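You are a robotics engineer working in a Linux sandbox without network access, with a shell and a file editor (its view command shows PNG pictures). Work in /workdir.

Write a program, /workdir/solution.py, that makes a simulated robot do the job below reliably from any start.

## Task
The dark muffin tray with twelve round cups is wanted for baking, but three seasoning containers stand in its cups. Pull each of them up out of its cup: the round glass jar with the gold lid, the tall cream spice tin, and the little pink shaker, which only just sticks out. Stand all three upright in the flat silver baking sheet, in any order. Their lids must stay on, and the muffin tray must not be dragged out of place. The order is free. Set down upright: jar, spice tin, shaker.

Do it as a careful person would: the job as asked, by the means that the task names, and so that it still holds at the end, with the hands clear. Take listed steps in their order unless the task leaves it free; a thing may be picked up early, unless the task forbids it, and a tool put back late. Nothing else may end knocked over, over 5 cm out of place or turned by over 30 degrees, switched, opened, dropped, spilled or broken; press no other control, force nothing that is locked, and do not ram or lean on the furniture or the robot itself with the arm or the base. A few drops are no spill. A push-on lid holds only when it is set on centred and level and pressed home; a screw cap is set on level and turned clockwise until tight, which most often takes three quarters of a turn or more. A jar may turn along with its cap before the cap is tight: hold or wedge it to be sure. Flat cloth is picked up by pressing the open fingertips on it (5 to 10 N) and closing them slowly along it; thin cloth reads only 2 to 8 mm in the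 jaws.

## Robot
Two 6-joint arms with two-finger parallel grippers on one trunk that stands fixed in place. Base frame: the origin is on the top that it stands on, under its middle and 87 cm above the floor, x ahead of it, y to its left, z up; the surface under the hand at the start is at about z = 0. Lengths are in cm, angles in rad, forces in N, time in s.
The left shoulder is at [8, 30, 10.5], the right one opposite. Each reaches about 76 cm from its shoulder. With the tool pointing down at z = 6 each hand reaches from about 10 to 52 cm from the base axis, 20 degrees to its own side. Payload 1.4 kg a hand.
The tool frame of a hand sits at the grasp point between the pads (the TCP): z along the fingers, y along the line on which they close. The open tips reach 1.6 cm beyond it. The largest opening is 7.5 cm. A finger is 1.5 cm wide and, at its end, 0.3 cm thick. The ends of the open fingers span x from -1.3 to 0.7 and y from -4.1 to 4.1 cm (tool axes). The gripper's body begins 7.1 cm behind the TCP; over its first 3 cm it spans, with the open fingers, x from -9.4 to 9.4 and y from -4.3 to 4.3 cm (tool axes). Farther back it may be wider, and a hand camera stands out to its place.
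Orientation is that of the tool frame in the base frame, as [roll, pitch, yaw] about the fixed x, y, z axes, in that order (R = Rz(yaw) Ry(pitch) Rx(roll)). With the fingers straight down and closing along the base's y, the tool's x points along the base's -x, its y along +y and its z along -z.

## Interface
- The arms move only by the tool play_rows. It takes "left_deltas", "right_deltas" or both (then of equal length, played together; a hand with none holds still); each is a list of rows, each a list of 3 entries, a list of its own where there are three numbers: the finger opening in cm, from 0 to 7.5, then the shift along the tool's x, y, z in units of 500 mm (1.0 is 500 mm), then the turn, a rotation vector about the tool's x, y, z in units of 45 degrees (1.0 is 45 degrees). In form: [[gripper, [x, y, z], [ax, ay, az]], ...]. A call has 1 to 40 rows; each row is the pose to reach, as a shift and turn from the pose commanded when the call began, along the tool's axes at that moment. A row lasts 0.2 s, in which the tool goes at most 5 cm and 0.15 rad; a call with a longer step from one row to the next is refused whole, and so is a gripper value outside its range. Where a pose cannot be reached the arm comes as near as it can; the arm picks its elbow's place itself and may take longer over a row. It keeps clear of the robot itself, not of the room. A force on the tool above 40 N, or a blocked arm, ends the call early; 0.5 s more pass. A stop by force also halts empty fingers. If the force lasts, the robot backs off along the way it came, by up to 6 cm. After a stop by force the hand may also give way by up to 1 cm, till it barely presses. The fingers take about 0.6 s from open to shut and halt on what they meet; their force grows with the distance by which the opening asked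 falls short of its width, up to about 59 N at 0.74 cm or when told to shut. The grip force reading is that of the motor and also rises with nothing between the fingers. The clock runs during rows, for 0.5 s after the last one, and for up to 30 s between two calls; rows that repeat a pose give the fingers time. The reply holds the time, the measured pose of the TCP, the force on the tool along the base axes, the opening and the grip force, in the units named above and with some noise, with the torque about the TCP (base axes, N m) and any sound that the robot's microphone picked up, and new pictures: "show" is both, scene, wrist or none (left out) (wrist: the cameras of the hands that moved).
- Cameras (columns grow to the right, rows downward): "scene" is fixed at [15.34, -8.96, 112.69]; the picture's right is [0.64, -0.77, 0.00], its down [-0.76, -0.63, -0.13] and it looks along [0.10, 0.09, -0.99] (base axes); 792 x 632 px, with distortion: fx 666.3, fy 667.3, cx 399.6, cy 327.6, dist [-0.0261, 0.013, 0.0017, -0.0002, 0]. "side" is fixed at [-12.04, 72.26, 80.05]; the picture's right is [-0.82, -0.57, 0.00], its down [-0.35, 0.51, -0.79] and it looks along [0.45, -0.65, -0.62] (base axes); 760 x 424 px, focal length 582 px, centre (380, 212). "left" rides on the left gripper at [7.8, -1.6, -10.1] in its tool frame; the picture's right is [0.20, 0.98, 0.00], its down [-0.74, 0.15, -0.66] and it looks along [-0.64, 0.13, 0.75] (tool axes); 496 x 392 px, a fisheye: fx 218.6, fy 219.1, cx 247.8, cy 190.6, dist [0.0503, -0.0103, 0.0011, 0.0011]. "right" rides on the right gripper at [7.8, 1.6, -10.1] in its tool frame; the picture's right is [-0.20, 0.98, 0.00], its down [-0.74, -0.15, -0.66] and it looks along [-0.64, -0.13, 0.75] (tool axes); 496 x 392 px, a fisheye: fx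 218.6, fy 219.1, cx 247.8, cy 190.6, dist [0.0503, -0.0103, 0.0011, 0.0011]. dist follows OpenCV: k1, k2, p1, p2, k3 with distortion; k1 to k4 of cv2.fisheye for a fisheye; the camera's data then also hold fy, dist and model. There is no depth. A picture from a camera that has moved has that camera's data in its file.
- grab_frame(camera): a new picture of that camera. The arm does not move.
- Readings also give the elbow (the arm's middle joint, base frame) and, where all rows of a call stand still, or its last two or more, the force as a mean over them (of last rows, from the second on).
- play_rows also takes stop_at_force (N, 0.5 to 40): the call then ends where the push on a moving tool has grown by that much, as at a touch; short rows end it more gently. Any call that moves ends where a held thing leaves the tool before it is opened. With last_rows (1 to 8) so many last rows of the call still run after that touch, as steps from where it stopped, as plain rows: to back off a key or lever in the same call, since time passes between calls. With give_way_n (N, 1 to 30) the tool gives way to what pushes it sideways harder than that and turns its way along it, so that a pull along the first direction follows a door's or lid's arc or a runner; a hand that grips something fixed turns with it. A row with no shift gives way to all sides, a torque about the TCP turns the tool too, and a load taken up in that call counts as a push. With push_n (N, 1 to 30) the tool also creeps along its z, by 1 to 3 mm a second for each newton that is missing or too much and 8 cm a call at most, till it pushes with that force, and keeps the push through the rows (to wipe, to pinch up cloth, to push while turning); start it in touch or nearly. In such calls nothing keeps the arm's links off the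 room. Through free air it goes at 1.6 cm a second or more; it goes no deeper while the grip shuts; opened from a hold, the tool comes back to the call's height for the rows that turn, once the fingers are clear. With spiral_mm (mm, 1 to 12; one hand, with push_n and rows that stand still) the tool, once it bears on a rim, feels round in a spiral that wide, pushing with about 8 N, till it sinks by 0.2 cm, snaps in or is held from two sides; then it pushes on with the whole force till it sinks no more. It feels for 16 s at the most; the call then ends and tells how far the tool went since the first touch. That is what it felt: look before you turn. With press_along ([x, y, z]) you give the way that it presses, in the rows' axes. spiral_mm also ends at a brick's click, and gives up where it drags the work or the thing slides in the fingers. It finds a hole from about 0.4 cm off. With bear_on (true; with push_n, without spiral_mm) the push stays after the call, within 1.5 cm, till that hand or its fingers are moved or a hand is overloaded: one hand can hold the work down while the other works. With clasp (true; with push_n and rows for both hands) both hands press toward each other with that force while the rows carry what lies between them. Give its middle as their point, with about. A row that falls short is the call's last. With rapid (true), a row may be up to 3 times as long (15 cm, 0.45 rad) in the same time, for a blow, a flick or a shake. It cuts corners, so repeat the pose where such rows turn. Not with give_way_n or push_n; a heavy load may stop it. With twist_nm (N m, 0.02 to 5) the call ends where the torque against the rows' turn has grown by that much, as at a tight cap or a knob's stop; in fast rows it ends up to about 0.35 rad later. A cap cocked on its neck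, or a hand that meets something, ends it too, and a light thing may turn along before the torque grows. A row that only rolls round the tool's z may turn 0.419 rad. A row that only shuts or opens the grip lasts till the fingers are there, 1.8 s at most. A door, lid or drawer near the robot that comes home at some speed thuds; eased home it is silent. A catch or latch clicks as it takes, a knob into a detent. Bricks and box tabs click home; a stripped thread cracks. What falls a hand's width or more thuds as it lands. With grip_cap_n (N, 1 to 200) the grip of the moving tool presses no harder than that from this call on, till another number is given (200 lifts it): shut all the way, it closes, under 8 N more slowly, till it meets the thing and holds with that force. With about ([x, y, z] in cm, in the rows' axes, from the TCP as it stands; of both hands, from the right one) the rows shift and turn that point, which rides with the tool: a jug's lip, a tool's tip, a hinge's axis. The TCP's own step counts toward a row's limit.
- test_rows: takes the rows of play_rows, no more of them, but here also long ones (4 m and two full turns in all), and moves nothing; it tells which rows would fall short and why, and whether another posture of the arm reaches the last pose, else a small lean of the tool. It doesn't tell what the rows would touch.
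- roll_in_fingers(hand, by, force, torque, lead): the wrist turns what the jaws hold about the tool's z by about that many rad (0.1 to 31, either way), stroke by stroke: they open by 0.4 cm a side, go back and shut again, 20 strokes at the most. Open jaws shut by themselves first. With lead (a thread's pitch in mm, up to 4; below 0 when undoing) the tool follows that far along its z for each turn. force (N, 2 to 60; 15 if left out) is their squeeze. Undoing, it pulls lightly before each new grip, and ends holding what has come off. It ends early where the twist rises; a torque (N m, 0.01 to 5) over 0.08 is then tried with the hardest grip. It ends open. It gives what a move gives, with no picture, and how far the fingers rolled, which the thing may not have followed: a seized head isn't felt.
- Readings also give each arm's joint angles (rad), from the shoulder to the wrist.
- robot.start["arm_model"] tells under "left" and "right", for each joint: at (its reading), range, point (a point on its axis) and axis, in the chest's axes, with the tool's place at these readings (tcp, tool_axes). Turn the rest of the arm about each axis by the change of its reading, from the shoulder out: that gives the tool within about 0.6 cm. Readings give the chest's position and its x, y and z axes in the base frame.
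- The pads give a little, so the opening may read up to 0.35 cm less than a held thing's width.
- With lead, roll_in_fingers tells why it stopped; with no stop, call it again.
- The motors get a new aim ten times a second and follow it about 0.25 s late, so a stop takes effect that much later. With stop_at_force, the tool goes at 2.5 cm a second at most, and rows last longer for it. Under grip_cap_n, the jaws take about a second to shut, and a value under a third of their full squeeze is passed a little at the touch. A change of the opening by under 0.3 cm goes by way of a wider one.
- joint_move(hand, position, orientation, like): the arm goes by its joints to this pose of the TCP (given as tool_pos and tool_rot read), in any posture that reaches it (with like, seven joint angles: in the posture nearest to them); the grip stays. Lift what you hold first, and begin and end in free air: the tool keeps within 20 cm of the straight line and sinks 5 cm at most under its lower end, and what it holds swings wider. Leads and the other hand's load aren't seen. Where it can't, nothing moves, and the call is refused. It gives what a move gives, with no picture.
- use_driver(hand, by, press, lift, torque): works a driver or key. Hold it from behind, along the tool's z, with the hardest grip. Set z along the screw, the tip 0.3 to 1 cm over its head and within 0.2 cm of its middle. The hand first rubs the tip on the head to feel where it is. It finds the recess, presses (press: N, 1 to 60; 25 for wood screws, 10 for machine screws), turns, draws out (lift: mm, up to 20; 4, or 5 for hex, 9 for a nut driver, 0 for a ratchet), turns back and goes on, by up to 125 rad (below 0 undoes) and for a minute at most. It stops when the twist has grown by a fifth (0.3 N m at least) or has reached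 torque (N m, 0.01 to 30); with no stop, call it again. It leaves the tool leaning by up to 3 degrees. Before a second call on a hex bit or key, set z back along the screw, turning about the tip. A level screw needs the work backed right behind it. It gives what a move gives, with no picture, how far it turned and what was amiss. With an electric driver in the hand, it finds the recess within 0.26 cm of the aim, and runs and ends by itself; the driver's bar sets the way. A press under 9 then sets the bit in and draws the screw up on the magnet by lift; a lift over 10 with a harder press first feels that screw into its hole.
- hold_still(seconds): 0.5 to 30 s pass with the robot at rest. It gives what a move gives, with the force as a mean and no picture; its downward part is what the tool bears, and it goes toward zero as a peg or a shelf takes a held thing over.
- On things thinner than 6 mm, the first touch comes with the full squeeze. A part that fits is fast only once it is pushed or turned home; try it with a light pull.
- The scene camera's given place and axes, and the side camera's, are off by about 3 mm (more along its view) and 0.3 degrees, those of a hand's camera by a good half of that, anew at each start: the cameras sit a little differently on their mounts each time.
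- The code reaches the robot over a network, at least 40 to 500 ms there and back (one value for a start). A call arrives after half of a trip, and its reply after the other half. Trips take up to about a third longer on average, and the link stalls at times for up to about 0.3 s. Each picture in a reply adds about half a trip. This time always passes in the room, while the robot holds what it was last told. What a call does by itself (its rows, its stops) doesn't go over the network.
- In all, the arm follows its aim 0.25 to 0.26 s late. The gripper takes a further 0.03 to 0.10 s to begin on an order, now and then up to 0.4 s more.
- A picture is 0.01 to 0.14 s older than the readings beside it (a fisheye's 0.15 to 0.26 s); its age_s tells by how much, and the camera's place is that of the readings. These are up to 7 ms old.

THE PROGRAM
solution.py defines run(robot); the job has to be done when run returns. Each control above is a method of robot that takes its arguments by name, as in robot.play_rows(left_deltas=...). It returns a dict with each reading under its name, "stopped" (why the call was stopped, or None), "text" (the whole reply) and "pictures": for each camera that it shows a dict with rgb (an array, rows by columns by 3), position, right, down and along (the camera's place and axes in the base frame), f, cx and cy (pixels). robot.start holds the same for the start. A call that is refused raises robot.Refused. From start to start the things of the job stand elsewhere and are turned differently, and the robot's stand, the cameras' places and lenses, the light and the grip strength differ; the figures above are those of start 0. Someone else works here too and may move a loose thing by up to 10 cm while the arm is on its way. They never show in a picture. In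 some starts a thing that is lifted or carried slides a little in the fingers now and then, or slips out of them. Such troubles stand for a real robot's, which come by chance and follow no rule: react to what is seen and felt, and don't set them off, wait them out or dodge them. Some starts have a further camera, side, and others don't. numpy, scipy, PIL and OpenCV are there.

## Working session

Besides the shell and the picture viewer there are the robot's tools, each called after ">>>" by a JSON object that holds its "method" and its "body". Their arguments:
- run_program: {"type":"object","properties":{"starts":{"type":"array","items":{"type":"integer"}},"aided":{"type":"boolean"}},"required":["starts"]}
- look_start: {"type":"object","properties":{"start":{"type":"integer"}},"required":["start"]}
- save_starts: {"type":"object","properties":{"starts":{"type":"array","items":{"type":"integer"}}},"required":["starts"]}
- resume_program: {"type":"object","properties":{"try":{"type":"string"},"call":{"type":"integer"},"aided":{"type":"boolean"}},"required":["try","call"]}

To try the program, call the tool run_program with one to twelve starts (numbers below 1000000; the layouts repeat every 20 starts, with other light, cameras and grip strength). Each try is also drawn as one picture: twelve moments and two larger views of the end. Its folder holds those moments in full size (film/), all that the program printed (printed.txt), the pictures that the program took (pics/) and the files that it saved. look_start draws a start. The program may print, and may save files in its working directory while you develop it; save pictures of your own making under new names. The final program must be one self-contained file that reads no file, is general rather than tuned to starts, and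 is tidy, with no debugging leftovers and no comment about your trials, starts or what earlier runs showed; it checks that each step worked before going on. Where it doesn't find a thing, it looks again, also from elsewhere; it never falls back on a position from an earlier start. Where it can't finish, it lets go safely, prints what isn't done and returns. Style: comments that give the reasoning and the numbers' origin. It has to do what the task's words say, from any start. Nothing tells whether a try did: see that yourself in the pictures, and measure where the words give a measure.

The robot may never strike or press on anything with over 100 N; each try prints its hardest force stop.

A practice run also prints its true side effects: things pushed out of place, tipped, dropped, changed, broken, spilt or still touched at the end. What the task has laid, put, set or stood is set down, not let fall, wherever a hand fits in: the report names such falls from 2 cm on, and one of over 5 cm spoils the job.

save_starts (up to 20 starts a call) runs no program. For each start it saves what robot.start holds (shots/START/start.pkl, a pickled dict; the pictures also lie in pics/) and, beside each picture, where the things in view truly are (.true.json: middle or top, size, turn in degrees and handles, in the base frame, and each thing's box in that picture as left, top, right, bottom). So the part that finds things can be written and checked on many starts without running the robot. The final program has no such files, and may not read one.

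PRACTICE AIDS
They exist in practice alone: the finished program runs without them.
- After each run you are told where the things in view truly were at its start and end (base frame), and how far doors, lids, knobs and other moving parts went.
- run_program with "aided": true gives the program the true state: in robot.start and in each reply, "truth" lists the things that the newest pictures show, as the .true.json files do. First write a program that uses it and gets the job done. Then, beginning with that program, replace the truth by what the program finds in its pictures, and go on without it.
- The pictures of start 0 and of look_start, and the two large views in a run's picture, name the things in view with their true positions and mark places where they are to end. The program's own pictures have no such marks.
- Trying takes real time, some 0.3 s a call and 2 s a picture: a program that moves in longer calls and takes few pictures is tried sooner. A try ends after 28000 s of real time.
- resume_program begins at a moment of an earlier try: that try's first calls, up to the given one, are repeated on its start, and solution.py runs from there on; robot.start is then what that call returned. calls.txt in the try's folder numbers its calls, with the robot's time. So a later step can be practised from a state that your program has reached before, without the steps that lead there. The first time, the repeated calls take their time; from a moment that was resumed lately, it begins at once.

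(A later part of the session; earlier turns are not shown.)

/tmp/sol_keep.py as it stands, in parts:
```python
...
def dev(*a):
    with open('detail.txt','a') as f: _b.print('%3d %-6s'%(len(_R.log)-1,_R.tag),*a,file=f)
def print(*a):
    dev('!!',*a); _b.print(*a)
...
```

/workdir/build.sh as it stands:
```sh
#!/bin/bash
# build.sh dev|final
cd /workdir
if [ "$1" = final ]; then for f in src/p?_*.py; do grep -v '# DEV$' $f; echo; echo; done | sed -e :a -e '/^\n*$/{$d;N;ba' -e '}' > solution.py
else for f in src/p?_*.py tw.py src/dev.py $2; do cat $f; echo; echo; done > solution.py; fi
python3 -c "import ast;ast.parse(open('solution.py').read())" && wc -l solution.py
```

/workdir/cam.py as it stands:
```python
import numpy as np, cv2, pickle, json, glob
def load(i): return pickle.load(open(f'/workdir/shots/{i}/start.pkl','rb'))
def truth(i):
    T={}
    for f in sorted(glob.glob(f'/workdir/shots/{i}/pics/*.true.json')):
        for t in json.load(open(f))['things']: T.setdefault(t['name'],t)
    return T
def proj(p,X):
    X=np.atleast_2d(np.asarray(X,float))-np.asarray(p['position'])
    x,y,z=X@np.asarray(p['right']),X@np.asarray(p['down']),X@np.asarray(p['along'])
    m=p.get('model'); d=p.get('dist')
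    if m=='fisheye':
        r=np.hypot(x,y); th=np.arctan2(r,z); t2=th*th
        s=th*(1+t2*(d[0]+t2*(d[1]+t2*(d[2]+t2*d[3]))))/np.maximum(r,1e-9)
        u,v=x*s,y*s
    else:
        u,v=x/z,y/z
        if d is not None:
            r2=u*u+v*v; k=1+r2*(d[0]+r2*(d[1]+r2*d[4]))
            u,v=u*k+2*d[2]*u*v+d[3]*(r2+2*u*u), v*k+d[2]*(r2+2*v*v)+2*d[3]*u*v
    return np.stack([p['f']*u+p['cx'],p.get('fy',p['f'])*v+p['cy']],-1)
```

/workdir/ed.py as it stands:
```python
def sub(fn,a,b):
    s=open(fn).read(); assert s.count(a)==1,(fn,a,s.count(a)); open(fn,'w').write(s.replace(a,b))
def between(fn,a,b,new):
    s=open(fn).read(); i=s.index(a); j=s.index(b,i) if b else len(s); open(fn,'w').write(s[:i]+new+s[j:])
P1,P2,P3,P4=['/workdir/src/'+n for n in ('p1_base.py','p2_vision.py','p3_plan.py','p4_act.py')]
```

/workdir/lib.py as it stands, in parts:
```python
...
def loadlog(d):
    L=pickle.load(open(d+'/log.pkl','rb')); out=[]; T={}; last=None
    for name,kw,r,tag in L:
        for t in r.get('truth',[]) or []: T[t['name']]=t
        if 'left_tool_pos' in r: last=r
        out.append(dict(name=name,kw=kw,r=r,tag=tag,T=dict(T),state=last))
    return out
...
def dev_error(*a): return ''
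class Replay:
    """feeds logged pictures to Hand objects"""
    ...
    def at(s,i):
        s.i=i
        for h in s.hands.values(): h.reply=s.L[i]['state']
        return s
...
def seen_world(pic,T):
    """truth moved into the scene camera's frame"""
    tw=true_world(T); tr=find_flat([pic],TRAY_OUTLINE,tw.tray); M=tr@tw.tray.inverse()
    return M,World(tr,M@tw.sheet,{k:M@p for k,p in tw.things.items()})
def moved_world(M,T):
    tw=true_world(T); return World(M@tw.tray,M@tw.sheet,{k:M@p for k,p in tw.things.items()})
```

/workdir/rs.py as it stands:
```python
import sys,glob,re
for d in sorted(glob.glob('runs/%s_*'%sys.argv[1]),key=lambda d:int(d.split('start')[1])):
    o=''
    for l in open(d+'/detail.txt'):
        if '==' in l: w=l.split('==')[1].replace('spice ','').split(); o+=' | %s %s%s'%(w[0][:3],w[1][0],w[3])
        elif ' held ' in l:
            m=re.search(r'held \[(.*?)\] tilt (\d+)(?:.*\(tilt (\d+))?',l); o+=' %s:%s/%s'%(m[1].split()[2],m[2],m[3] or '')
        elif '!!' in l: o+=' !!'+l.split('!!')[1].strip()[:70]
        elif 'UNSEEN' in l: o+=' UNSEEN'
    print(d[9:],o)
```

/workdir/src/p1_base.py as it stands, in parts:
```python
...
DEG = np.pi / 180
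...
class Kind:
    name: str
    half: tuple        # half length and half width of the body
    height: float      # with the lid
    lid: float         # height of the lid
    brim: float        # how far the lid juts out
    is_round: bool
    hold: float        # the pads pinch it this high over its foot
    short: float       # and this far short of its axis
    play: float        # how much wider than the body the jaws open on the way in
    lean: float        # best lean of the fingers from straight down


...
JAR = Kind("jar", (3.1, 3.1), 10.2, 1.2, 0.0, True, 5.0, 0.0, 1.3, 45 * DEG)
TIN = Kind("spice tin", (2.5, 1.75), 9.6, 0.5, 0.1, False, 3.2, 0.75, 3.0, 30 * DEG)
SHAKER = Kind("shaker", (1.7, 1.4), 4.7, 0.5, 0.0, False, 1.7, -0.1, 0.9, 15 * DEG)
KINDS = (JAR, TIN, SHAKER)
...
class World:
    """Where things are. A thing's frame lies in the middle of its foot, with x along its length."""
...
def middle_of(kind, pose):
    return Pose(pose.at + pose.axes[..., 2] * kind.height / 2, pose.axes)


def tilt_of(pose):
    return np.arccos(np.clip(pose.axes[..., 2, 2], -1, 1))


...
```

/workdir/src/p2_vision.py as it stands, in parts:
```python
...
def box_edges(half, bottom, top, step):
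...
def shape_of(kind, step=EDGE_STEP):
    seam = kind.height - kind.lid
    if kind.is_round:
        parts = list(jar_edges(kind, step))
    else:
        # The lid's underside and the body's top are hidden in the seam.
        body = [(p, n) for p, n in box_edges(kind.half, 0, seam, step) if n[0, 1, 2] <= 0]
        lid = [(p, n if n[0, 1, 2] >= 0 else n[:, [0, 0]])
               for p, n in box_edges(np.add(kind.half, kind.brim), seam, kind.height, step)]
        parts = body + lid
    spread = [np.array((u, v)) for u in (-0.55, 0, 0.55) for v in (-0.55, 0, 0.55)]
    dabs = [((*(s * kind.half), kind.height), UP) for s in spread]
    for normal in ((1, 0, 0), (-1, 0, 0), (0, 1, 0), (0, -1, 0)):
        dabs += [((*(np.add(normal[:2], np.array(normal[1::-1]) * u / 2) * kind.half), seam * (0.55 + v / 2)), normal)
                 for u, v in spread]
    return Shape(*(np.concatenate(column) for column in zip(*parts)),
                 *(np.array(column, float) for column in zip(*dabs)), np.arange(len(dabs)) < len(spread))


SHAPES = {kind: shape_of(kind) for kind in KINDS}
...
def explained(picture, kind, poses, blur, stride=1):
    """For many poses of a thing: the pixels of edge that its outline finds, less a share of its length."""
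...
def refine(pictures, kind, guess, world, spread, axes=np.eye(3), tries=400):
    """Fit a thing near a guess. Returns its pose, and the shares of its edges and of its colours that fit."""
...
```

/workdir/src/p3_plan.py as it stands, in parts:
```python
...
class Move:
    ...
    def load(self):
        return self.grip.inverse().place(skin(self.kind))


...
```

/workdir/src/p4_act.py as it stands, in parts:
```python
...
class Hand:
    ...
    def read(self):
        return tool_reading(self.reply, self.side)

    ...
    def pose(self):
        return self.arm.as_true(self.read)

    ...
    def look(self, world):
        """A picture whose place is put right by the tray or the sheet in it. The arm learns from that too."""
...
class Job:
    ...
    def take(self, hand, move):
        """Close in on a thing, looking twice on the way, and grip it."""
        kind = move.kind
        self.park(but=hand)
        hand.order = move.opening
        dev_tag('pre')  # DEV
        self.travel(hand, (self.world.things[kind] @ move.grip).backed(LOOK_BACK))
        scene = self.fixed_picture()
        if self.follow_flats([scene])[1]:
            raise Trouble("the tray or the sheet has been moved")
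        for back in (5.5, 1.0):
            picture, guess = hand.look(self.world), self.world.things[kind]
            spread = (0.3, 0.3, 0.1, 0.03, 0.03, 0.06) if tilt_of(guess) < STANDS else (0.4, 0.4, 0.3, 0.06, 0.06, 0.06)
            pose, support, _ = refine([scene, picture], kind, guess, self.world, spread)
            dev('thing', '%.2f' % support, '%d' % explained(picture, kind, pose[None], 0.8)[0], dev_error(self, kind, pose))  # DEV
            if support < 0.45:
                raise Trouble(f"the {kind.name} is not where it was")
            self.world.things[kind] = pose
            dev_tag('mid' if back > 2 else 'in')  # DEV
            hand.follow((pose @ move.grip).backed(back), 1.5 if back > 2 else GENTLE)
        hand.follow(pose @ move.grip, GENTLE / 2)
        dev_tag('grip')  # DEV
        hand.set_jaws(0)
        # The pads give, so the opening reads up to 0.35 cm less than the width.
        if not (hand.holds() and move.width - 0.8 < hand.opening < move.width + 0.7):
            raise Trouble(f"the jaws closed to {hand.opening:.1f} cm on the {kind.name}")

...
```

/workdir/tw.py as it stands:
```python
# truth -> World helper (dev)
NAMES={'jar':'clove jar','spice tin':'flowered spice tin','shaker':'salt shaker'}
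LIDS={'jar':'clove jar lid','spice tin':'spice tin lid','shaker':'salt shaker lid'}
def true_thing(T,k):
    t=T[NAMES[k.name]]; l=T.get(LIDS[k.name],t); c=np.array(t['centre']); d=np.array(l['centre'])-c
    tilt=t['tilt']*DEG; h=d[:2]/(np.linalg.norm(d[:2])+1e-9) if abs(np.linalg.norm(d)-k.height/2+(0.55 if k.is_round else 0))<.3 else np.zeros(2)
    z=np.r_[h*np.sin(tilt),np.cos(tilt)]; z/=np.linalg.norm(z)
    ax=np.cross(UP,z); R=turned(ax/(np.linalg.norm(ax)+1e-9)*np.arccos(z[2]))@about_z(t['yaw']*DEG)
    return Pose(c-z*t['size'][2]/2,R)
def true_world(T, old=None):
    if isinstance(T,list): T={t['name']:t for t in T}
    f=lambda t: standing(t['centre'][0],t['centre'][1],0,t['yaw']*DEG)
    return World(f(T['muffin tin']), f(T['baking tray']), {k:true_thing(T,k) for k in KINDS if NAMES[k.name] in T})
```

View /workdir/v/a.png

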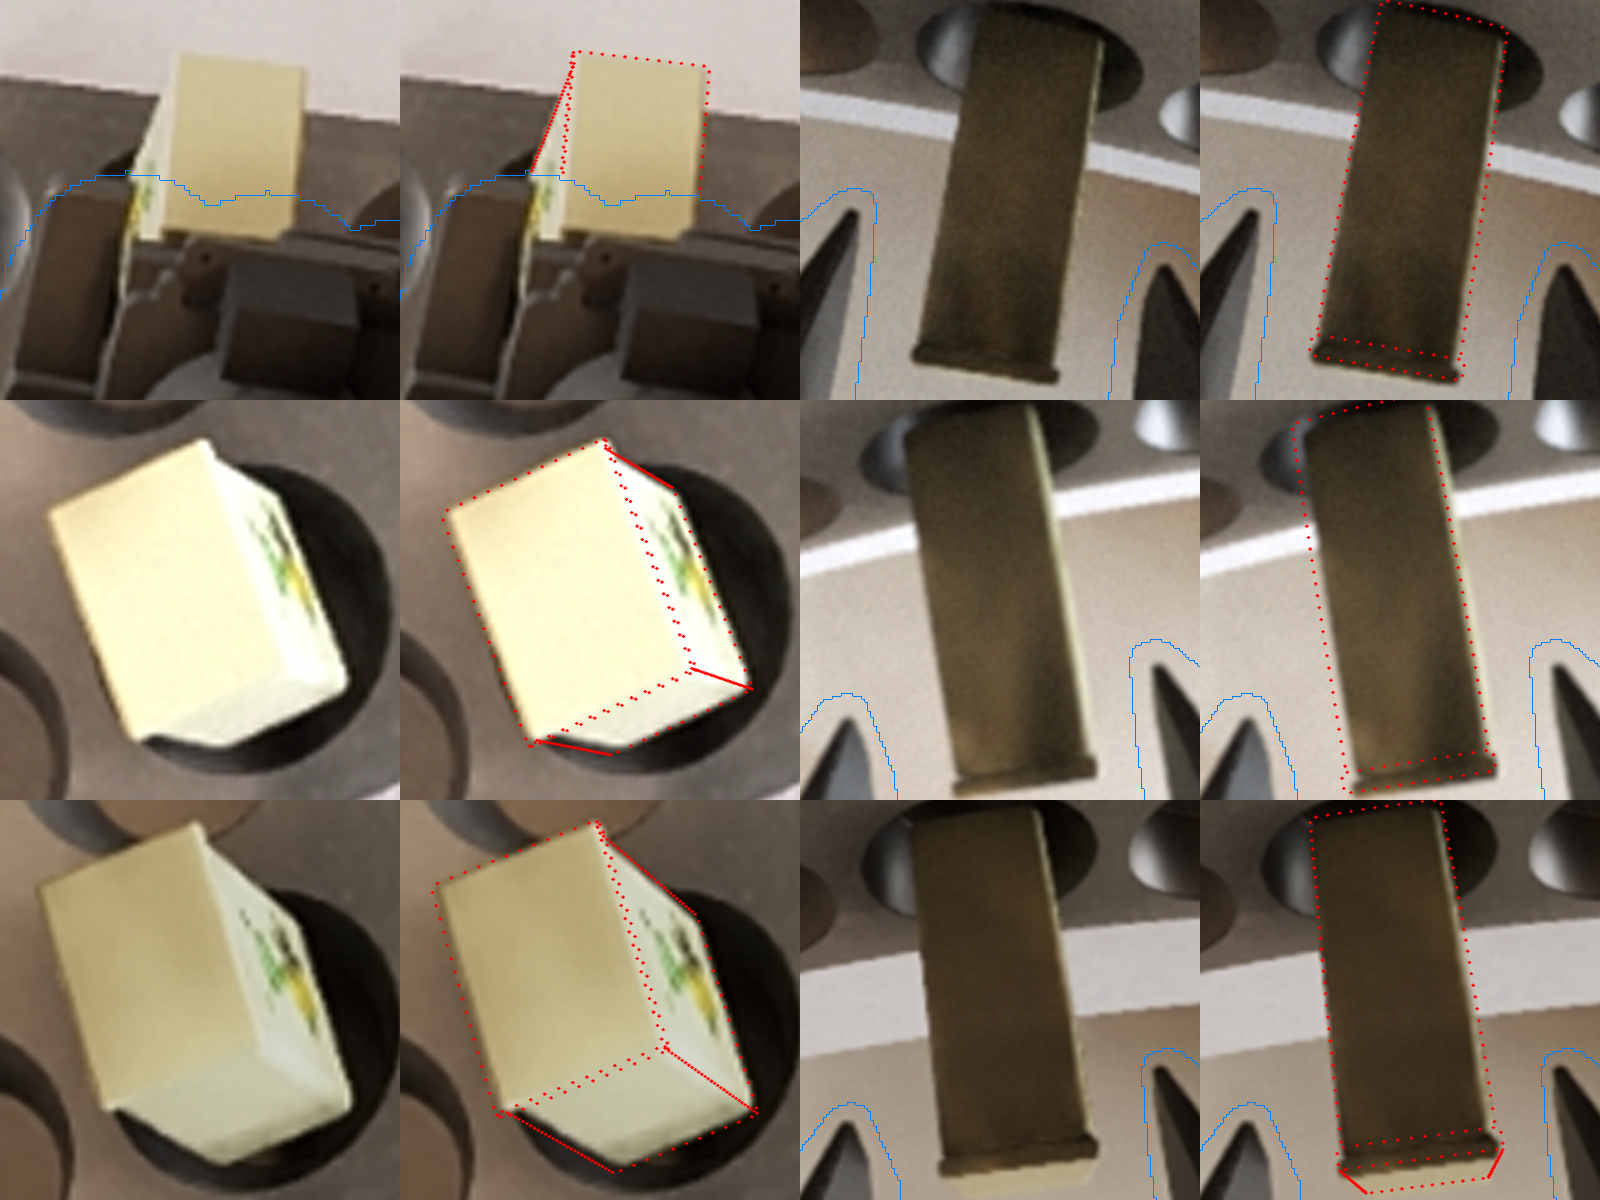

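```bash
cd /workdir && cat > mk_cases.py <<'EOF'
from lib import *
# cache (kind, scene, wrist, world) for approach looks
out=[]
for d in sys.argv[2:]:
    L=loadlog(d); R=Replay(L); M=None
    names=[l.split('==')[1].split()[0] for l in open(d+'/detail.txt') if '==' in l]; calls=[int(l.split()[0]) for l in open(d+'/detail.txt') if '==' in l]
    for i,e in enumerate(L):
        if e['name']!='grab_frame': continue
        R.at(i); cam=e['kw']['camera']
        if cam=='scene':
            scene=R.scene()
            if M is None: M,_=seen_world(scene,e['T'])
        elif e['tag'] in ('over','pre','mid') and cam!='side':
            w=moved_world(M,e['T']); pic=R.hands[cam].look(w)
            if e['tag']=='over': continue
            n=names[np.searchsorted(calls,i)-1]; k={'jar':JAR,'spice':TIN,'shaker':SHAKER}[n]; t=w.things[k]
            if tilt_of(t)>10*DEG or i>100: continue
            pic.blurred={}; scene.blurred={}
            out.append((d[5:]+':%d'%i,k.name,scene,pic,w.tray,w.sheet,{q.name:p for q,p in w.things.items()}))
pickle.dump(out,open(sys.argv[1],'wb'))
EOF
(python3 mk_cases.py /tmp/c1.pkl runs/015_start1 runs/007_start{4,19,2,5} & python3 mk_cases.py /tmp/c2.pkl runs/007_start{15,16,17,18} runs/005_start14; wait)
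cat > t_inset.py <<'EOF'
from lib import *
K={k.name:k for k in KINDS}
C=pickle.load(open('/tmp/c1.pkl','rb'))+pickle.load(open('/tmp/c2.pkl','rb'))
k=K[sys.argv[1]]
for inset,brim in eval(sys.argv[2]):
    SHAPES[k]=shape_of(replace(k,half=tuple(np.subtract(k.half,inset)),brim=brim))
    S=[];E=[]
    for name,n,scene,pic,tray,sheet,th in C:
        if n!=k.name: continue
        w=World(tray,sheet,{K[q]:p for q,p in th.items()}); t=w.things[k]
        p,s,c=refine([scene,pic],k,t,w,(0.3,0.3,0.1,0.03,0.03,0.06)); S.append(s); E.append(np.linalg.norm(middle_of(k,p).at-middle_of(k,t).at))
    print(k.name,inset,brim,'support mean %.2f min %.2f err mean %.2f max %.2f'%(np.mean(S),min(S),np.mean(E),max(E)),flush=True)
EOF
(python3 t_inset.py "spice tin" "[(0,.1),(.05,.1),(.05,.15),(.1,.1),(.1,.15),(.1,.2),(.15,.2)]" > /tmp/g1 & python3 t_inset.py shaker "[(0,0),(.04,0),(.08,0),(.04,.04),(.08,.08),(.12,.08)]" >/tmp/g2; wait); cat /tmp/g1 /tmp/g2
```

```text
spice tin 0 0.1 support mean 0.70 min 0.50 err mean 0.15 max 0.20
spice tin 0.05 0.1 support mean 0.74 min 0.57 err mean 0.14 max 0.20
spice tin 0.05 0.15 support mean 0.72 min 0.54 err mean 0.15 max 0.21
spice tin 0.1 0.1 support mean 0.76 min 0.62 err mean 0.15 max 0.20
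spice tin 0.1 0.15 support mean 0.75 min 0.57 err mean 0.15 max 0.21
spice tin 0.1 0.2 support mean 0.74 min 0.55 err mean 0.15 max 0.21
spice tin 0.15 0.2 support mean 0.74 min 0.51 err mean 0.15 max 0.21
shaker 0 0 support mean 0.74 min 0.65 err mean 0.11 max 0.20
shaker 0.04 0 support mean 0.76 min 0.59 err mean 0.16 max 0.28
shaker 0.08 0 support mean 0.73 min 0.50 err mean 0.19 max 0.35
shaker 0.04 0.04 support mean 0.74 min 0.59 err mean 0.10 max 0.15
shaker 0.08 0.08 support mean 0.73 min 0.61 err mean 0.10 max 0.16
shaker 0.12 0.08 support mean 0.67 min 0.52 err mean 0.15 max 0.30
```

```bash
cd /workdir && cat > /tmp/e.py <<'EOF'
exec(open('/workdir/ed.py').read())
sub(P1,'''    brim: float        # how far the lid juts out
''','''    brim: float        # how far the lid juts out; the body's rounded edges show as far inside their box
''')
sub(P2,'''        body = [(p, n) for p, n in box_edges(kind.half, 0, seam, step) if n[0, 1, 2] <= 0]
        lid = [(p, n if n[0, 1, 2] >= 0 else n[:, [0, 0]])
               for p, n in box_edges(np.add(kind.half, kind.brim), seam, kind.height, step)]
''','''        body = [(p, n) for p, n in box_edges(np.subtract(kind.half, kind.rounding), 0, seam, step) if n[0, 1, 2] <= 0]
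        lid = [(p, n if n[0, 1, 2] >= 0 else n[:, [0, 0]]) for p, n in box_edges(kind.half, seam, kind.height, step)]
''')
sub(P1,'''    brim: float        # how far the lid juts out; the body's rounded edges show as far inside their box
''','''    rounding: float    # the body's upright edges show this far inside the lid's corners
''')
sub(P4,'''            pose, support, _ = refine([scene, picture], kind, guess, self.world, spread)
            dev('thing', '%.2f' % support, '%d' % explained(picture, kind, pose[None], 0.8)[0], dev_error(self, kind, pose))  # DEV
            if support < 0.45:
''','''            pose, support, colours = refine([scene, picture], kind, guess, self.world, spread)
            dev('thing', '%.2f' % support, '%.2f' % colours, dev_error(self, kind, pose))  # DEV
            if support + 0.4 * colours < 0.62:       # the thing itself gives 0.75 or more, clutter about 0.4
''')
EOF
python3 /tmp/e.py && grep -n "brim" src/p*.py; ./build.sh dev
```

```text
src/p1_base.py:44:# So the tin is held low, with nearly 3 cm to slide before they meet its brim, and with their middle on its
1663 solution.py
```

>>> {"method": "run_program", "body": {"starts": [100,102,103,104,105,106,107,108,109,110], "aided": true}}

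```text
start 100: the program ran to its end; ended at 234 s after 93 calls; force stops 0; side effects: none; picture: runs/016_start100/film.png
truly, at the start (base frame, cm): clove jar middle [21.8, -13.1, 7.9], turned 180.0 degrees; baking sheet top [39.0, 28.7, 0.4], turned 30.0 degrees; flowered spice tin middle [38.3, -21.1, 7.5], turned -180.0 degrees; salt shaker middle [30.0, -5.1, 2.5], turned 180.0 degrees; spice tin lid middle [38.3, -21.1, 12.4], turned -180.0 degrees; baking tray middle [39.0, 28.7, 0.9], turned 30.0 degrees; muffin tin middle [30.0, -17.1, 1.6], turned -90.0 degrees; clove jar lid middle [22.0, -13.1, 12.4], turned 180.0 degrees; salt shaker lid middle [30.0, -5.1, 4.9], turned 180.0 degrees
truly, at the end (base frame, cm): clove jar middle [28.8, 27.3, 5.3], turned -98.0 degrees; baking sheet top [39.0, 28.7, 0.4], turned 30.0 degrees; flowered spice tin middle [31.3, 16.4, 5.0], turned -120.0 degrees; salt shaker middle [38.2, 21.8, 2.5], turned 165.0 degrees; clove jar lid middle [28.8, 27.3, 9.8], turned -98.0 degrees

start 102: the program ran to its end; ended at 300 s after 112 calls; force stops 0; side effects: none; picture: runs/016_start102/film.png
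truly, at the start (base frame, cm): clove jar middle [44.0, 11.0, 7.9], turned 0.0 degrees; baking sheet top [30.9, -26.0, 0.4], turned -100.0 degrees; flowered spice tin middle [27.5, 19.0, 7.5], turned 0.0 degrees; salt shaker middle [35.8, 3.0, 2.5], turned 0.0 degrees; baking tray middle [30.9, -26.0, 0.9], turned -100.0 degrees; spice tin lid middle [27.5, 19.0, 12.4], turned 0.0 degrees; clove jar lid middle [43.8, 11.0, 12.4], turned 0.0 degrees; muffin tin middle [35.8, 15.0, 1.6], turned 90.0 degrees; salt shaker lid middle [35.8, 3.0, 4.9], turned 0.0 degrees
truly, at the end (base frame, cm): clove jar middle [37.6, -16.3, 5.3], turned -60.0 degrees; baking sheet top [30.9, -26.0, 0.4], turned -100.0 degrees; flowered spice tin middle [27.6, -20.7, 5.0], turned -69.0 degrees; salt shaker middle [24.8, -31.9, 2.5], turned -51.0 degrees; salt shaker lid middle [24.8, -31.9, 4.9], turned -51.0 degrees; spice tin lid middle [27.6, -20.7, 9.8], turned -69.0 degrees; baking tray middle [30.9, -26.0, 0.9], turned -100.0 degrees
Trouble: the jar is not where it was.
Trouble: the jar is not where it was.
Trouble: the jar is not where it was.
Trouble: the jar is not where it was.
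Not done: the jar does not stand on the baking sheet.

start 103: the program ran to its end; ended at 241 s after 91 calls; force stops 0; side effects: none; picture: runs/016_start103/film.png
truly, at the start (base frame, cm): clove jar middle [16.8, -2.0, 7.9], turned 180.0 degrees; baking sheet top [33.9, 36.0, 0.4], turned 96.0 degrees; flowered spice tin middle [33.3, -10.0, 7.5], turned -180.0 degrees; salt shaker middle [25.0, 6.0, 2.5], turned 180.0 degrees; baking tray middle [33.9, 36.0, 0.9], turned 96.0 degrees; spice tin lid middle [33.3, -10.0, 12.4], turned -180.0 degrees; salt shaker lid middle [25.0, 6.0, 4.9], turned 180.0 degrees; muffin tin middle [25.0, -6.0, 1.6], turned -90.0 degrees; clove jar lid middle [17.0, -2.0, 12.4], turned 180.0 degrees
truly, at the end (base frame, cm): clove jar middle [29.6, 23.6, 5.3], turned 156.0 degrees; baking sheet top [33.9, 36.0, 0.4], turned 96.0 degrees; flowered spice tin middle [29.9, 35.6, 5.0], turned -136.0 degrees; salt shaker middle [37.3, 29.5, 2.5], turned -179.0 degrees; spice tin lid middle [29.9, 35.6, 9.8], turned -136.0 degrees; baking tray middle [33.9, 36.0, 0.9], turned 96.0 degrees; clove jar lid middle [29.6, 23.6, 9.8], turned 156.0 degrees; salt shaker lid middle [37.3, 29.5, 4.9], turned -179.0 degrees

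start 104: the program ran to its end; ended at 247 s after 101 calls; force stops 0; side effects: none; picture: runs/016_start104/film.png
truly, at the start (base frame, cm): clove jar middle [25.7, -11.0, 7.9], turned 180.0 degrees; baking sheet top [35.9, 23.4, 0.4], turned -5.0 degrees; flowered spice tin middle [42.2, -19.0, 7.5], turned -180.0 degrees; salt shaker middle [33.9, -3.0, 2.5], turned 180.0 degrees; spice tin lid middle [42.2, -19.0, 12.4], turned -180.0 degrees; baking tray middle [35.9, 23.4, 0.9], turned -5.0 degrees; muffin tin middle [33.9, -15.0, 1.6], turned -90.0 degrees; clove jar lid middle [25.9, -11.0, 12.4], turned 180.0 degrees; salt shaker lid middle [33.9, -3.0, 4.9], turned 180.0 degrees
truly, at the end (base frame, cm): clove jar middle [27.8, 29.4, 5.3], turned -148.0 degrees; baking sheet top [35.9, 23.4, 0.4], turned -5.0 degrees; flowered spice tin middle [35.6, 19.1, 5.0], turned -106.0 degrees; salt shaker middle [24.4, 19.6, 2.5], turned 180.0 degrees; clove jar lid middle [27.8, 29.4, 9.8], turned -148.0 degrees; salt shaker lid middle [24.4, 19.6, 4.9], turned 180.0 degrees
Trouble: the jaws closed to 0.0 cm on the jar.

start 105: the program ran to its end; ended at 221 s after 91 calls; force stops 0; side effects: none; picture: runs/016_start105/film.png
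truly, at the start (base frame, cm): clove jar middle [21.8, -24.4, 7.9], turned 180.0 degrees; baking sheet top [43.4, 13.7, 0.4], turned -13.0 degrees; flowered spice tin middle [38.3, -32.4, 7.5], turned -180.0 degrees; salt shaker middle [30.0, -16.4, 2.5], turned 180.0 degrees; spice tin lid middle [38.3, -32.4, 12.4], turned -180.0 degrees; salt shaker lid middle [30.0, -16.4, 4.9], turned 180.0 degrees; muffin tin middle [30.0, -28.4, 1.6], turned -90.0 degrees; clove jar lid middle [22.0, -24.4, 12.4], turned 180.0 degrees; baking tray middle [43.4, 13.7, 0.9], turned -13.0 degrees
truly, at the end (base frame, cm): clove jar middle [36.4, 20.0, 5.3], turned -126.0 degrees; baking sheet top [43.4, 13.7, 0.4], turned -13.0 degrees; flowered spice tin middle [45.7, 10.6, 5.0], turned -120.0 degrees; salt shaker middle [35.6, 7.2, 2.5], turned -127.0 degrees; muffin tin middle [30.0, -28.4, 1.6], turned -90.0 degrees

start 106: the program ran to its end; ended at 257 s after 91 calls; force stops 0; side effects: none; picture: runs/016_start106/film.png
truly, at the start (base frame, cm): clove jar middle [32.4, -6.0, 7.9], turned 180.0 degrees; baking sheet top [36.9, 30.0, 0.4], turned -8.0 degrees; flowered spice tin middle [48.9, -14.0, 7.5], turned -180.0 degrees; salt shaker middle [40.6, 2.0, 2.5], turned 180.0 degrees; baking tray middle [36.9, 30.0, 0.9], turned -8.0 degrees; spice tin lid middle [48.9, -14.0, 12.4], turned -180.0 degrees; muffin tin middle [40.6, -10.0, 1.6], turned -90.0 degrees; clove jar lid middle [32.6, -6.0, 12.4], turned 180.0 degrees; salt shaker lid middle [40.6, 2.0, 4.9], turned 180.0 degrees
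truly, at the end (base frame, cm): clove jar middle [33.7, 30.9, 5.3], turned -117.0 degrees; baking sheet top [36.9, 30.0, 0.4], turned -8.0 degrees; flowered spice tin middle [23.9, 25.3, 5.0], turned -109.0 degrees; salt shaker middle [43.3, 24.2, 2.5], turned -174.0 degrees; spice tin lid middle [23.9, 25.3, 9.8], turned -109.0 degrees; clove jar lid middle [33.7, 30.9, 9.8], turned -117.0 degrees; baking tray middle [36.9, 30.0, 0.9], turned -8.0 degrees

start 107: the program ran to its end; ended at 245 s after 100 calls; force stops 0; side effects: none; picture: runs/016_start107/film.png
truly, at the start (base frame, cm): clove jar middle [21.8, -17.1, 7.9], turned 180.0 degrees; baking sheet top [36.7, 24.8, 0.4], turned -19.0 degrees; flowered spice tin middle [38.3, -25.1, 7.5], turned -180.0 degrees; salt shaker middle [30.0, -9.1, 2.5], turned 180.0 degrees; spice tin lid middle [38.3, -25.1, 12.4], turned -180.0 degrees; baking tray middle [36.7, 24.8, 0.9], turned -19.0 degrees; muffin tin middle [30.0, -21.1, 1.6], turned -90.0 degrees; clove jar lid middle [22.0, -17.1, 12.4], turned 180.0 degrees; salt shaker lid middle [30.0, -9.1, 4.9], turned 180.0 degrees
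truly, at the end (base frame, cm): clove jar middle [36.0, 25.1, 5.3], turned -97.0 degrees; baking sheet top [36.7, 24.8, 0.4], turned -19.0 degrees; flowered spice tin middle [26.2, 24.7, 5.0], turned -125.0 degrees; salt shaker middle [40.9, 15.5, 2.5], turned -142.0 degrees; spice tin lid middle [26.2, 24.7, 9.8], turned -125.0 degrees; clove jar lid middle [36.0, 25.1, 9.8], turned -97.0 degrees

start 108: the program ran to its end; ended at 397 s after 108 calls; force stops 0; side effects: clove jar tipped; picture: runs/016_start108/film.png
truly, at the start (base frame, cm): clove jar middle [34.5, -6.0, 7.9], turned 180.0 degrees; baking sheet top [42.0, 31.8, 0.4], turned -180.0 degrees; flowered spice tin middle [51.0, -14.0, 7.5], turned -180.0 degrees; salt shaker middle [42.7, 2.0, 2.5], turned 180.0 degrees; baking tray middle [42.0, 31.8, 0.9], turned -180.0 degrees; spice tin lid middle [51.0, -14.0, 12.4], turned -180.0 degrees; muffin tin middle [42.7, -10.0, 1.6], turned -90.0 degrees; clove jar lid middle [34.7, -6.0, 12.4], turned 180.0 degrees; salt shaker lid middle [42.7, 2.0, 4.9], turned 180.0 degrees
truly, at the end (base frame, cm): clove jar middle [37.4, 32.9, 3.5], turned 149.0 degrees; baking sheet top [42.0, 31.8, 0.4], turned -180.0 degrees; flowered spice tin middle [32.0, 27.4, 5.0], turned -114.0 degrees; salt shaker middle [46.6, 26.9, 2.5], turned -154.0 degrees; spice tin lid middle [32.0, 27.4, 9.8], turned -114.0 degrees; clove jar lid middle [39.8, 36.9, 3.5], turned 149.0 degrees
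Trouble: the left hand was stopped: stopped in row 6 (left hand): the held thing left the tool; the commanded pose is now the measured one.
Trouble: the jar is not where it was.
Trouble: the jar is not where it was.
Trouble: the jar is not where it was.
Trouble: the jar is not where it was.
Not done: the jar does not stand on the baking sheet.

start 109: the program ran to its end; ended at 221 s after 92 calls; force stops 0; side effects: none; picture: runs/016_start109/film.png
truly, at the start (base frame, cm): clove jar middle [41.9, 11.0, 7.9], turned 0.0 degrees; baking sheet top [33.5, -32.2, 0.4], turned 2.0 degrees; flowered spice tin middle [25.4, 19.0, 7.5], turned 0.0 degrees; salt shaker middle [33.7, 3.0, 2.5], turned 0.0 degrees; baking tray middle [33.5, -32.2, 0.9], turned 2.0 degrees; spice tin lid middle [25.4, 19.0, 12.4], turned 0.0 degrees; clove jar lid middle [41.7, 11.0, 12.4], turned 0.0 degrees; muffin tin middle [33.7, 15.0, 1.6], turned 90.0 degrees; salt shaker lid middle [33.7, 3.0, 4.9], turned 0.0 degrees
truly, at the end (base frame, cm): clove jar middle [34.6, -34.1, 5.3], turned -68.0 degrees; baking sheet top [33.5, -32.2, 0.4], turned 2.0 degrees; flowered spice tin middle [23.1, -28.3, 5.0], turned -75.0 degrees; salt shaker middle [23.3, -37.4, 2.5], turned -67.0 degrees; salt shaker lid middle [23.3, -37.4, 4.9], turned -67.0 degrees; spice tin lid middle [23.1, -28.3, 9.8], turned -75.0 degrees; clove jar lid middle [34.6, -34.1, 9.8], turned -68.0 degrees; baking tray middle [33.5, -32.2, 0.9], turned 2.0 degrees

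start 110: the program ran to its end; ended at 443 s after 167 calls; force stops 0; side effects: flower tin tipped; picture: runs/016_start110/film.png
truly, at the start (base frame, cm): clove jar middle [21.8, 13.3, 7.9], turned 180.0 degrees; baking sheet top [41.3, 52.7, 0.4], turned -136.0 degrees; flowered spice tin middle [38.3, 5.3, 7.5], turned -180.0 degrees; salt shaker middle [30.0, 21.3, 2.5], turned 180.0 degrees; salt shaker lid middle [30.0, 21.3, 4.9], turned 180.0 degrees; clove jar lid middle [22.0, 13.3, 12.4], turned 180.0 degrees; spice tin lid middle [38.3, 5.3, 12.4], turned -180.0 degrees; muffin tin middle [30.0, 9.3, 1.6], turned -90.0 degrees; baking tray middle [41.3, 52.7, 0.9], turned -136.0 degrees
truly, at the end (base frame, cm): clove jar middle [54.3, 58.0, 5.3], turned 171.0 degrees; baking sheet top [41.3, 52.7, 0.4], turned -136.0 degrees; flowered spice tin middle [23.3, 20.3, 5.0], turned 44.0 degrees; salt shaker middle [33.0, 44.8, 2.5], turned -150.0 degrees; salt shaker lid middle [33.0, 44.8, 4.9], turned -150.0 degrees; baking tray middle [41.3, 52.7, 0.9], turned -136.0 degrees; spice tin lid middle [19.9, 23.7, 5.1], turned 44.0 degrees
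Trouble: the jaws closed to 0.0 cm on the spice tin.
Trouble: the jaws closed to 0.0 cm on the jar.
Trouble: the jaws closed to 0.0 cm on the jar.
Trouble: the jaws closed to 0.0 cm on the jar.
Not done: the jar does not stand on the baking sheet.
Not done: the spice tin does not stand on the baking sheet.
```

```bash
cd /workdir; python3 rs.py 016; for s in 102 104; do echo == $s; grep -E "survey  |==|!!|thing|FAILED" runs/016_start$s/detail.txt | cut -c1-130 | head -48; done
```

```text
start100  | sha l14 2.5:2/0 2.6:2/0 2.6:0/2 2.6:0/2 | jar l36 5.:3/1 4.9:2/2 4.9:1/1 4.8:0/0 4.9:1/0 5.:0/0 4.8:2/0 | tin r29 3.9:0/0 4.:1/0 3.9:1/0 3.9:1/0
start102  | tin l29 5.:15/14 5.:14/13 5.4:4/7 5.8:1/4 5.8:1/5 5.8:0/5 | jar l38 4.9:3/1 4.9:3/1 4.9:2/0 4.9:1/1 4.9:0/2 4.9:0/1 | jar r34 !!Trouble: the jar is not where it was. | jar r34 !!Trouble: the jar is not where it was. | jar r34 !!Trouble: the jar is not where it was. | jar r34 !!Trouble: the jar is not where it was. | sha r15 3.3:1/0 3.2:0/0 3.4:0/1 3.4:0/1 !!Not done: the jar does not stand on the baking sheet.
start103  | tin l34 4.:0/1 3.9:0/0 4.:1/0 3.9:0/0 3.9:0/0 | sha l10 2.6:2/0 2.7:1/1 2.6:0/3 2.7:0/3 | jar r41 4.7:2/2 4.7:1/1 4.8:0/1 4.7:0/1 4.7:2/0
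start104  | jar r37 4.9:2/2 4.9:1/2 4.9:0/1 4.9:0/0 4.9:1/0 4.9:2/0 | tin r34 3.9:0/0 3.9:1/0 3.6:0/0 3.5:1/0 | jar r55 !!Trouble: the jaws closed to 0.0 cm on the jar. | sha l19 2.6:1/0 2.7:0/0 2.7:0/1 2.7:0/1
start105  | sha r15 2.6:2/0 2.7:0/0 2.7:0/1 2.7:1/0 | jar l44 5.:3/2 5.:3/2 5.:2/2 5.:2/1 5.:1/1 5.1:1/0 5.:0/0 5.1:0/0 | tin r29 4.:1/0 3.7:1/1 3.8:1/2 3.9:0/2
start106  | jar l39 4.9:2/2 5.:2/2 5.:1/1 5.1:1/1 5.:0/1 5.:1/1 | tin r34 3.8:1/0 3.8:1/0 4.:0/2 4.:2/3 3.9:2/3 | sha l15 3.1:2/0 3.1:0/2 3.2:0/2
start107  | jar l44 4.9:3/3 4.9:3/3 4.9:2/2 4.9:2/2 4.9:1/2 4.8:1/1 4.8:0/0 4.9:2/1 | tin r34 3.8:0/0 3.9:0/0 3.9:0/0 3.7:0/0 3.7:0/0 | sha l14 2.6:2/0 2.7:1/0 2.7:0/2 2.7:0/2
== 102
  3 survey    jar  [44.5 10.8  3. ] tilt 0 TRUE d[-0.  -0.1 -0. ] ang 2 (tilt 2)
  3 survey    spice tin  [27.8 18.7  3. ] tilt 0 TRUE d[-0.1 -0.   0.1] ang 0 (tilt 0)
  3 survey    shaker  [36.3  2.7  0.4] tilt 0 TRUE d[ 0. -0.  0.] ang 0 (tilt 0)
  8 over   == spice tin left lean 29 w 3.5 
 12 pre    thing 0.57 0.69 TRUE d[ 0.  -0.1  0.1] ang 0 (tilt 0)
 14 mid    thing 0.61 0.70 TRUE d[-0.  -0.1  0.2] ang 0 (tilt 0)
 37 survey    jar  [43.9 10.7  3.3] tilt 1 TRUE d[-0.4 -0.1  0.3] ang 4 (tilt 2)
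 37 survey    spice tin  [ 28.  -21.1   0.4] tilt 0 TRUE d[ 0.  -0.1 -0.1] ang 0 (tilt 0)
 37 survey    shaker  [36.3  2.7  0.4] tilt 0 TRUE d[ 0.1 -0.1  0. ] ang 0 (tilt 0)
 37 survey == jar left lean 38 w 6.2 
 40 pre    thing 0.60 0.69 TRUE d[-0.2  0.   0.1] ang 1 (tilt 2)
 42 mid    thing 0.64 0.80 TRUE d[-0.  -0.  -0.1] ang 1 (tilt 2)
 66 survey    jar  [ 35.5 -10.8   3. ] tilt 68 TRUE d[ 2.2  4.9 -0.7] ang 68 (tilt 0)
 66 survey    spice tin  [ 28.  -21.    0.4] tilt 0 TRUE d[-0.  -0.1 -0. ] ang 0 (tilt 0)
 66 survey    shaker  [36.3  2.7  0.4] tilt 0 TRUE d[ 0.1 -0.   0. ] ang 0 (tilt 0)
 66 survey == jar right lean 34 w 6.2 
 69 pre    thing 0.31 0.23 TRUE d[ 2.1  5.  -0.9] ang 70 (tilt 0)
 69 pre    !! Trouble: the jar is not where it was.
 71 survey    jar  [ 35.6 -10.7   3. ] tilt 68 TRUE d[ 2.2  5.  -0.7] ang 68 (tilt 0)
 71 survey    spice tin  [ 28.  -21.    0.4] tilt 0 TRUE d[-0.  -0.1 -0. ] ang 0 (tilt 0)
 71 survey    shaker  [36.3  2.7  0.4] tilt 0 TRUE d[ 0.1 -0.   0. ] ang 0 (tilt 0)
 71 survey == jar right lean 34 w 6.2 
 74 pre    thing 0.30 0.23 TRUE d[ 2.2  5.  -0.8] ang 69 (tilt 0)
 74 pre    !! Trouble: the jar is not where it was.
 76 survey    jar  [ 35.6 -10.7   3. ] tilt 68 TRUE d[ 2.2  5.  -0.7] ang 68 (tilt 0)
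 76 survey    spice tin  [ 28.  -21.    0.4] tilt 0 TRUE d[-0.  -0.1 -0. ] ang 0 (tilt 0)
 76 survey    shaker  [36.3  2.7  0.4] tilt 0 TRUE d[ 0.1 -0.   0. ] ang 0 (tilt 0)
 76 survey == jar right lean 34 w 6.2 
 79 pre    thing 0.31 0.28 TRUE d[ 2.2  5.  -0.9] ang 69 (tilt 0)
 79 pre    !! Trouble: the jar is not where it was.
 81 survey    jar  [ 35.6 -10.8   3. ] tilt 68 TRUE d[ 2.2  4.9 -0.7] ang 68 (tilt 0)
 81 survey    spice tin  [ 28.  -21.    0.4] tilt 0 TRUE d[-0.  -0.1 -0. ] ang 0 (tilt 0)
 81 survey    shaker  [36.3  2.7  0.4] tilt 0 TRUE d[ 0.1 -0.1  0. ] ang 0 (tilt 0)
 81 survey == jar right lean 34 w 6.2 
 84 pre    thing 0.32 0.23 TRUE d[ 2.2  5.  -0.8] ang 69 (tilt 0)
 84 pre    !! Trouble: the jar is not where it was.
 86 survey    jar  [ 35.6 -10.8   3. ] tilt 68 TRUE d[ 2.2  4.9 -0.7] ang 68 (tilt 0)
 86 survey    spice tin  [ 28.  -21.    0.4] tilt 0 TRUE d[-0.  -0.1 -0. ] ang 0 (tilt 0)
 86 survey    shaker  [36.3  2.7  0.4] tilt 0 TRUE d[ 0.1 -0.1  0. ] ang 0 (tilt 0)
 86 survey == shaker right lean 15 w 2.8 
 89 pre    thing 0.79 0.89 TRUE d[-0. -0.  0.] ang 0 (tilt 0)
 91 mid    thing 0.86 0.87 TRUE d[-0. -0.  0.] ang 1 (tilt 0)
112 survey    jar  [ 35.6 -10.7   3. ] tilt 68 TRUE d[ 2.2  5.  -0.7] ang 68 (tilt 0)
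112 survey    spice tin  [ 28.  -21.    0.4] tilt 0 TRUE d[-0.  -0.1 -0. ] ang 0 (tilt 0)
112 survey    shaker  [ 25.3 -32.3   0.4] tilt 0 TRUE d[ 0.1 -0.1  0. ] ang 0 (tilt 0)
112 survey !! Not done: the jar does not stand on the baking sheet.
== 104
  3 survey    jar  [ 25.7 -10.8   3. ] tilt 2 TRUE d[ 0.2 -0.  -0. ] ang 0 (tilt 2)
  3 survey    spice tin  [ 42.2 -18.7   3. ] tilt 0 TRUE d[-0.   0.   0.1] ang 0 (tilt 0)
  3 survey    shaker  [34.  -2.7  0.4] tilt 0 TRUE d[0.1 0.  0. ] ang 0 (tilt 0)
  8 over   == jar right lean 37 w 6.2 
 11 pre    thing 0.60 0.52 TRUE d[ 0.1  0.  -0.1] ang 0 (tilt 2)
 13 mid    thing 0.70 0.66 TRUE d[ 0.1  0.  -0.1] ang 0 (tilt 2)
 37 survey    jar  [23.7 29.2  1.6] tilt 30 TRUE d[-0.6  1.9  0.4] ang 30 (tilt 0)
 37 survey    spice tin  [ 42.2 -18.7   3. ] tilt 0 TRUE d[ 0.   0.1 -0. ] ang 0 (tilt 0)
 37 survey    shaker  [34.  -2.7  0.4] tilt 0 TRUE d[0.1 0.  0. ] ang 0 (tilt 0)
 37 survey == spice tin right lean 34 w 3.5 
 40 pre    thing 0.65 0.34 TRUE d[ 0.1 -0.   0.1] ang 0 (tilt 0)
 42 mid    thing 0.68 0.45 TRUE d[ 0.1 -0.1  0.1] ang 0 (tilt 0)
 62 survey    jar  [23.7 29.2  1.6] tilt 30 TRUE d[-0.6  1.9  0.4] ang 30 (tilt 0)
 62 survey    spice tin  [35.7 19.3  0.4] tilt 0 TRUE d[ 0.1 -0.  -0. ] ang 0 (tilt 0)
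 62 survey    shaker  [34.  -2.6  0.4] tilt 0 TRUE d[0.1 0.  0. ] ang 0 (tilt 0)
 62 survey == jar right lean 55 w 6.2 
 65 pre    look FAILED
 65 pre    thing 0.36 0.97 TRUE d[-0.7  2.2 -0.1] ang 30 (tilt 0)
 67 mid    thing 0.35 0.94 TRUE d[-0.8  2.1 -0.1] ang 29 (tilt 0)
 70 grip   !! Trouble: the jaws closed to 0.0 cm on the jar.
 74 survey    jar  [28.  29.6  0.4] tilt 0 TRUE d[ 0.2 -0.1 -0. ] ang 0 (tilt 0)
 74 survey    spice tin  [35.7 19.3  0.4] tilt 0 TRUE d[ 0.1 -0.  -0. ] ang 0 (tilt 0)
 74 survey    shaker  [34.  -2.7  0.4] tilt 0 TRUE d[0.1 0.  0. ] ang 0 (tilt 0)
 74 survey == shaker left lean 19 w 2.8 
 77 pre    thing 0.82 0.95 TRUE d[0.1 0.  0. ] ang 0 (tilt 0)
 79 mid    thing 0.93 0.84 TRUE d[0.1 0.  0.1] ang 0 (tilt 0)
101 survey    jar  [28.  29.6  0.4] tilt 0 TRUE d[ 0.2 -0.1 -0.1] ang 0 (tilt 0)
101 survey    spice tin  [35.7 19.3  0.4] tilt 0 TRUE d[ 0.1 -0.  -0. ] ang 0 (tilt 0)
101 survey    shaker  [24.4 19.9  0.4] tilt 0 TRUE d[0. 0. 0.] ang 0 (tilt 0)Traceback (most recent call last):
  File "/workdir/rs.py", line 7, in <module>
    m=re.search(r'held \[(.*?)\] tilt (\d+)(?:.*\(tilt (\d+))?',l); o+=' %s:%s/%s'%(m[1].split()[2],m[2],m[3] or '')
                                                                                    ~^^^
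TypeError: 'NoneType' object is not subscriptable
```

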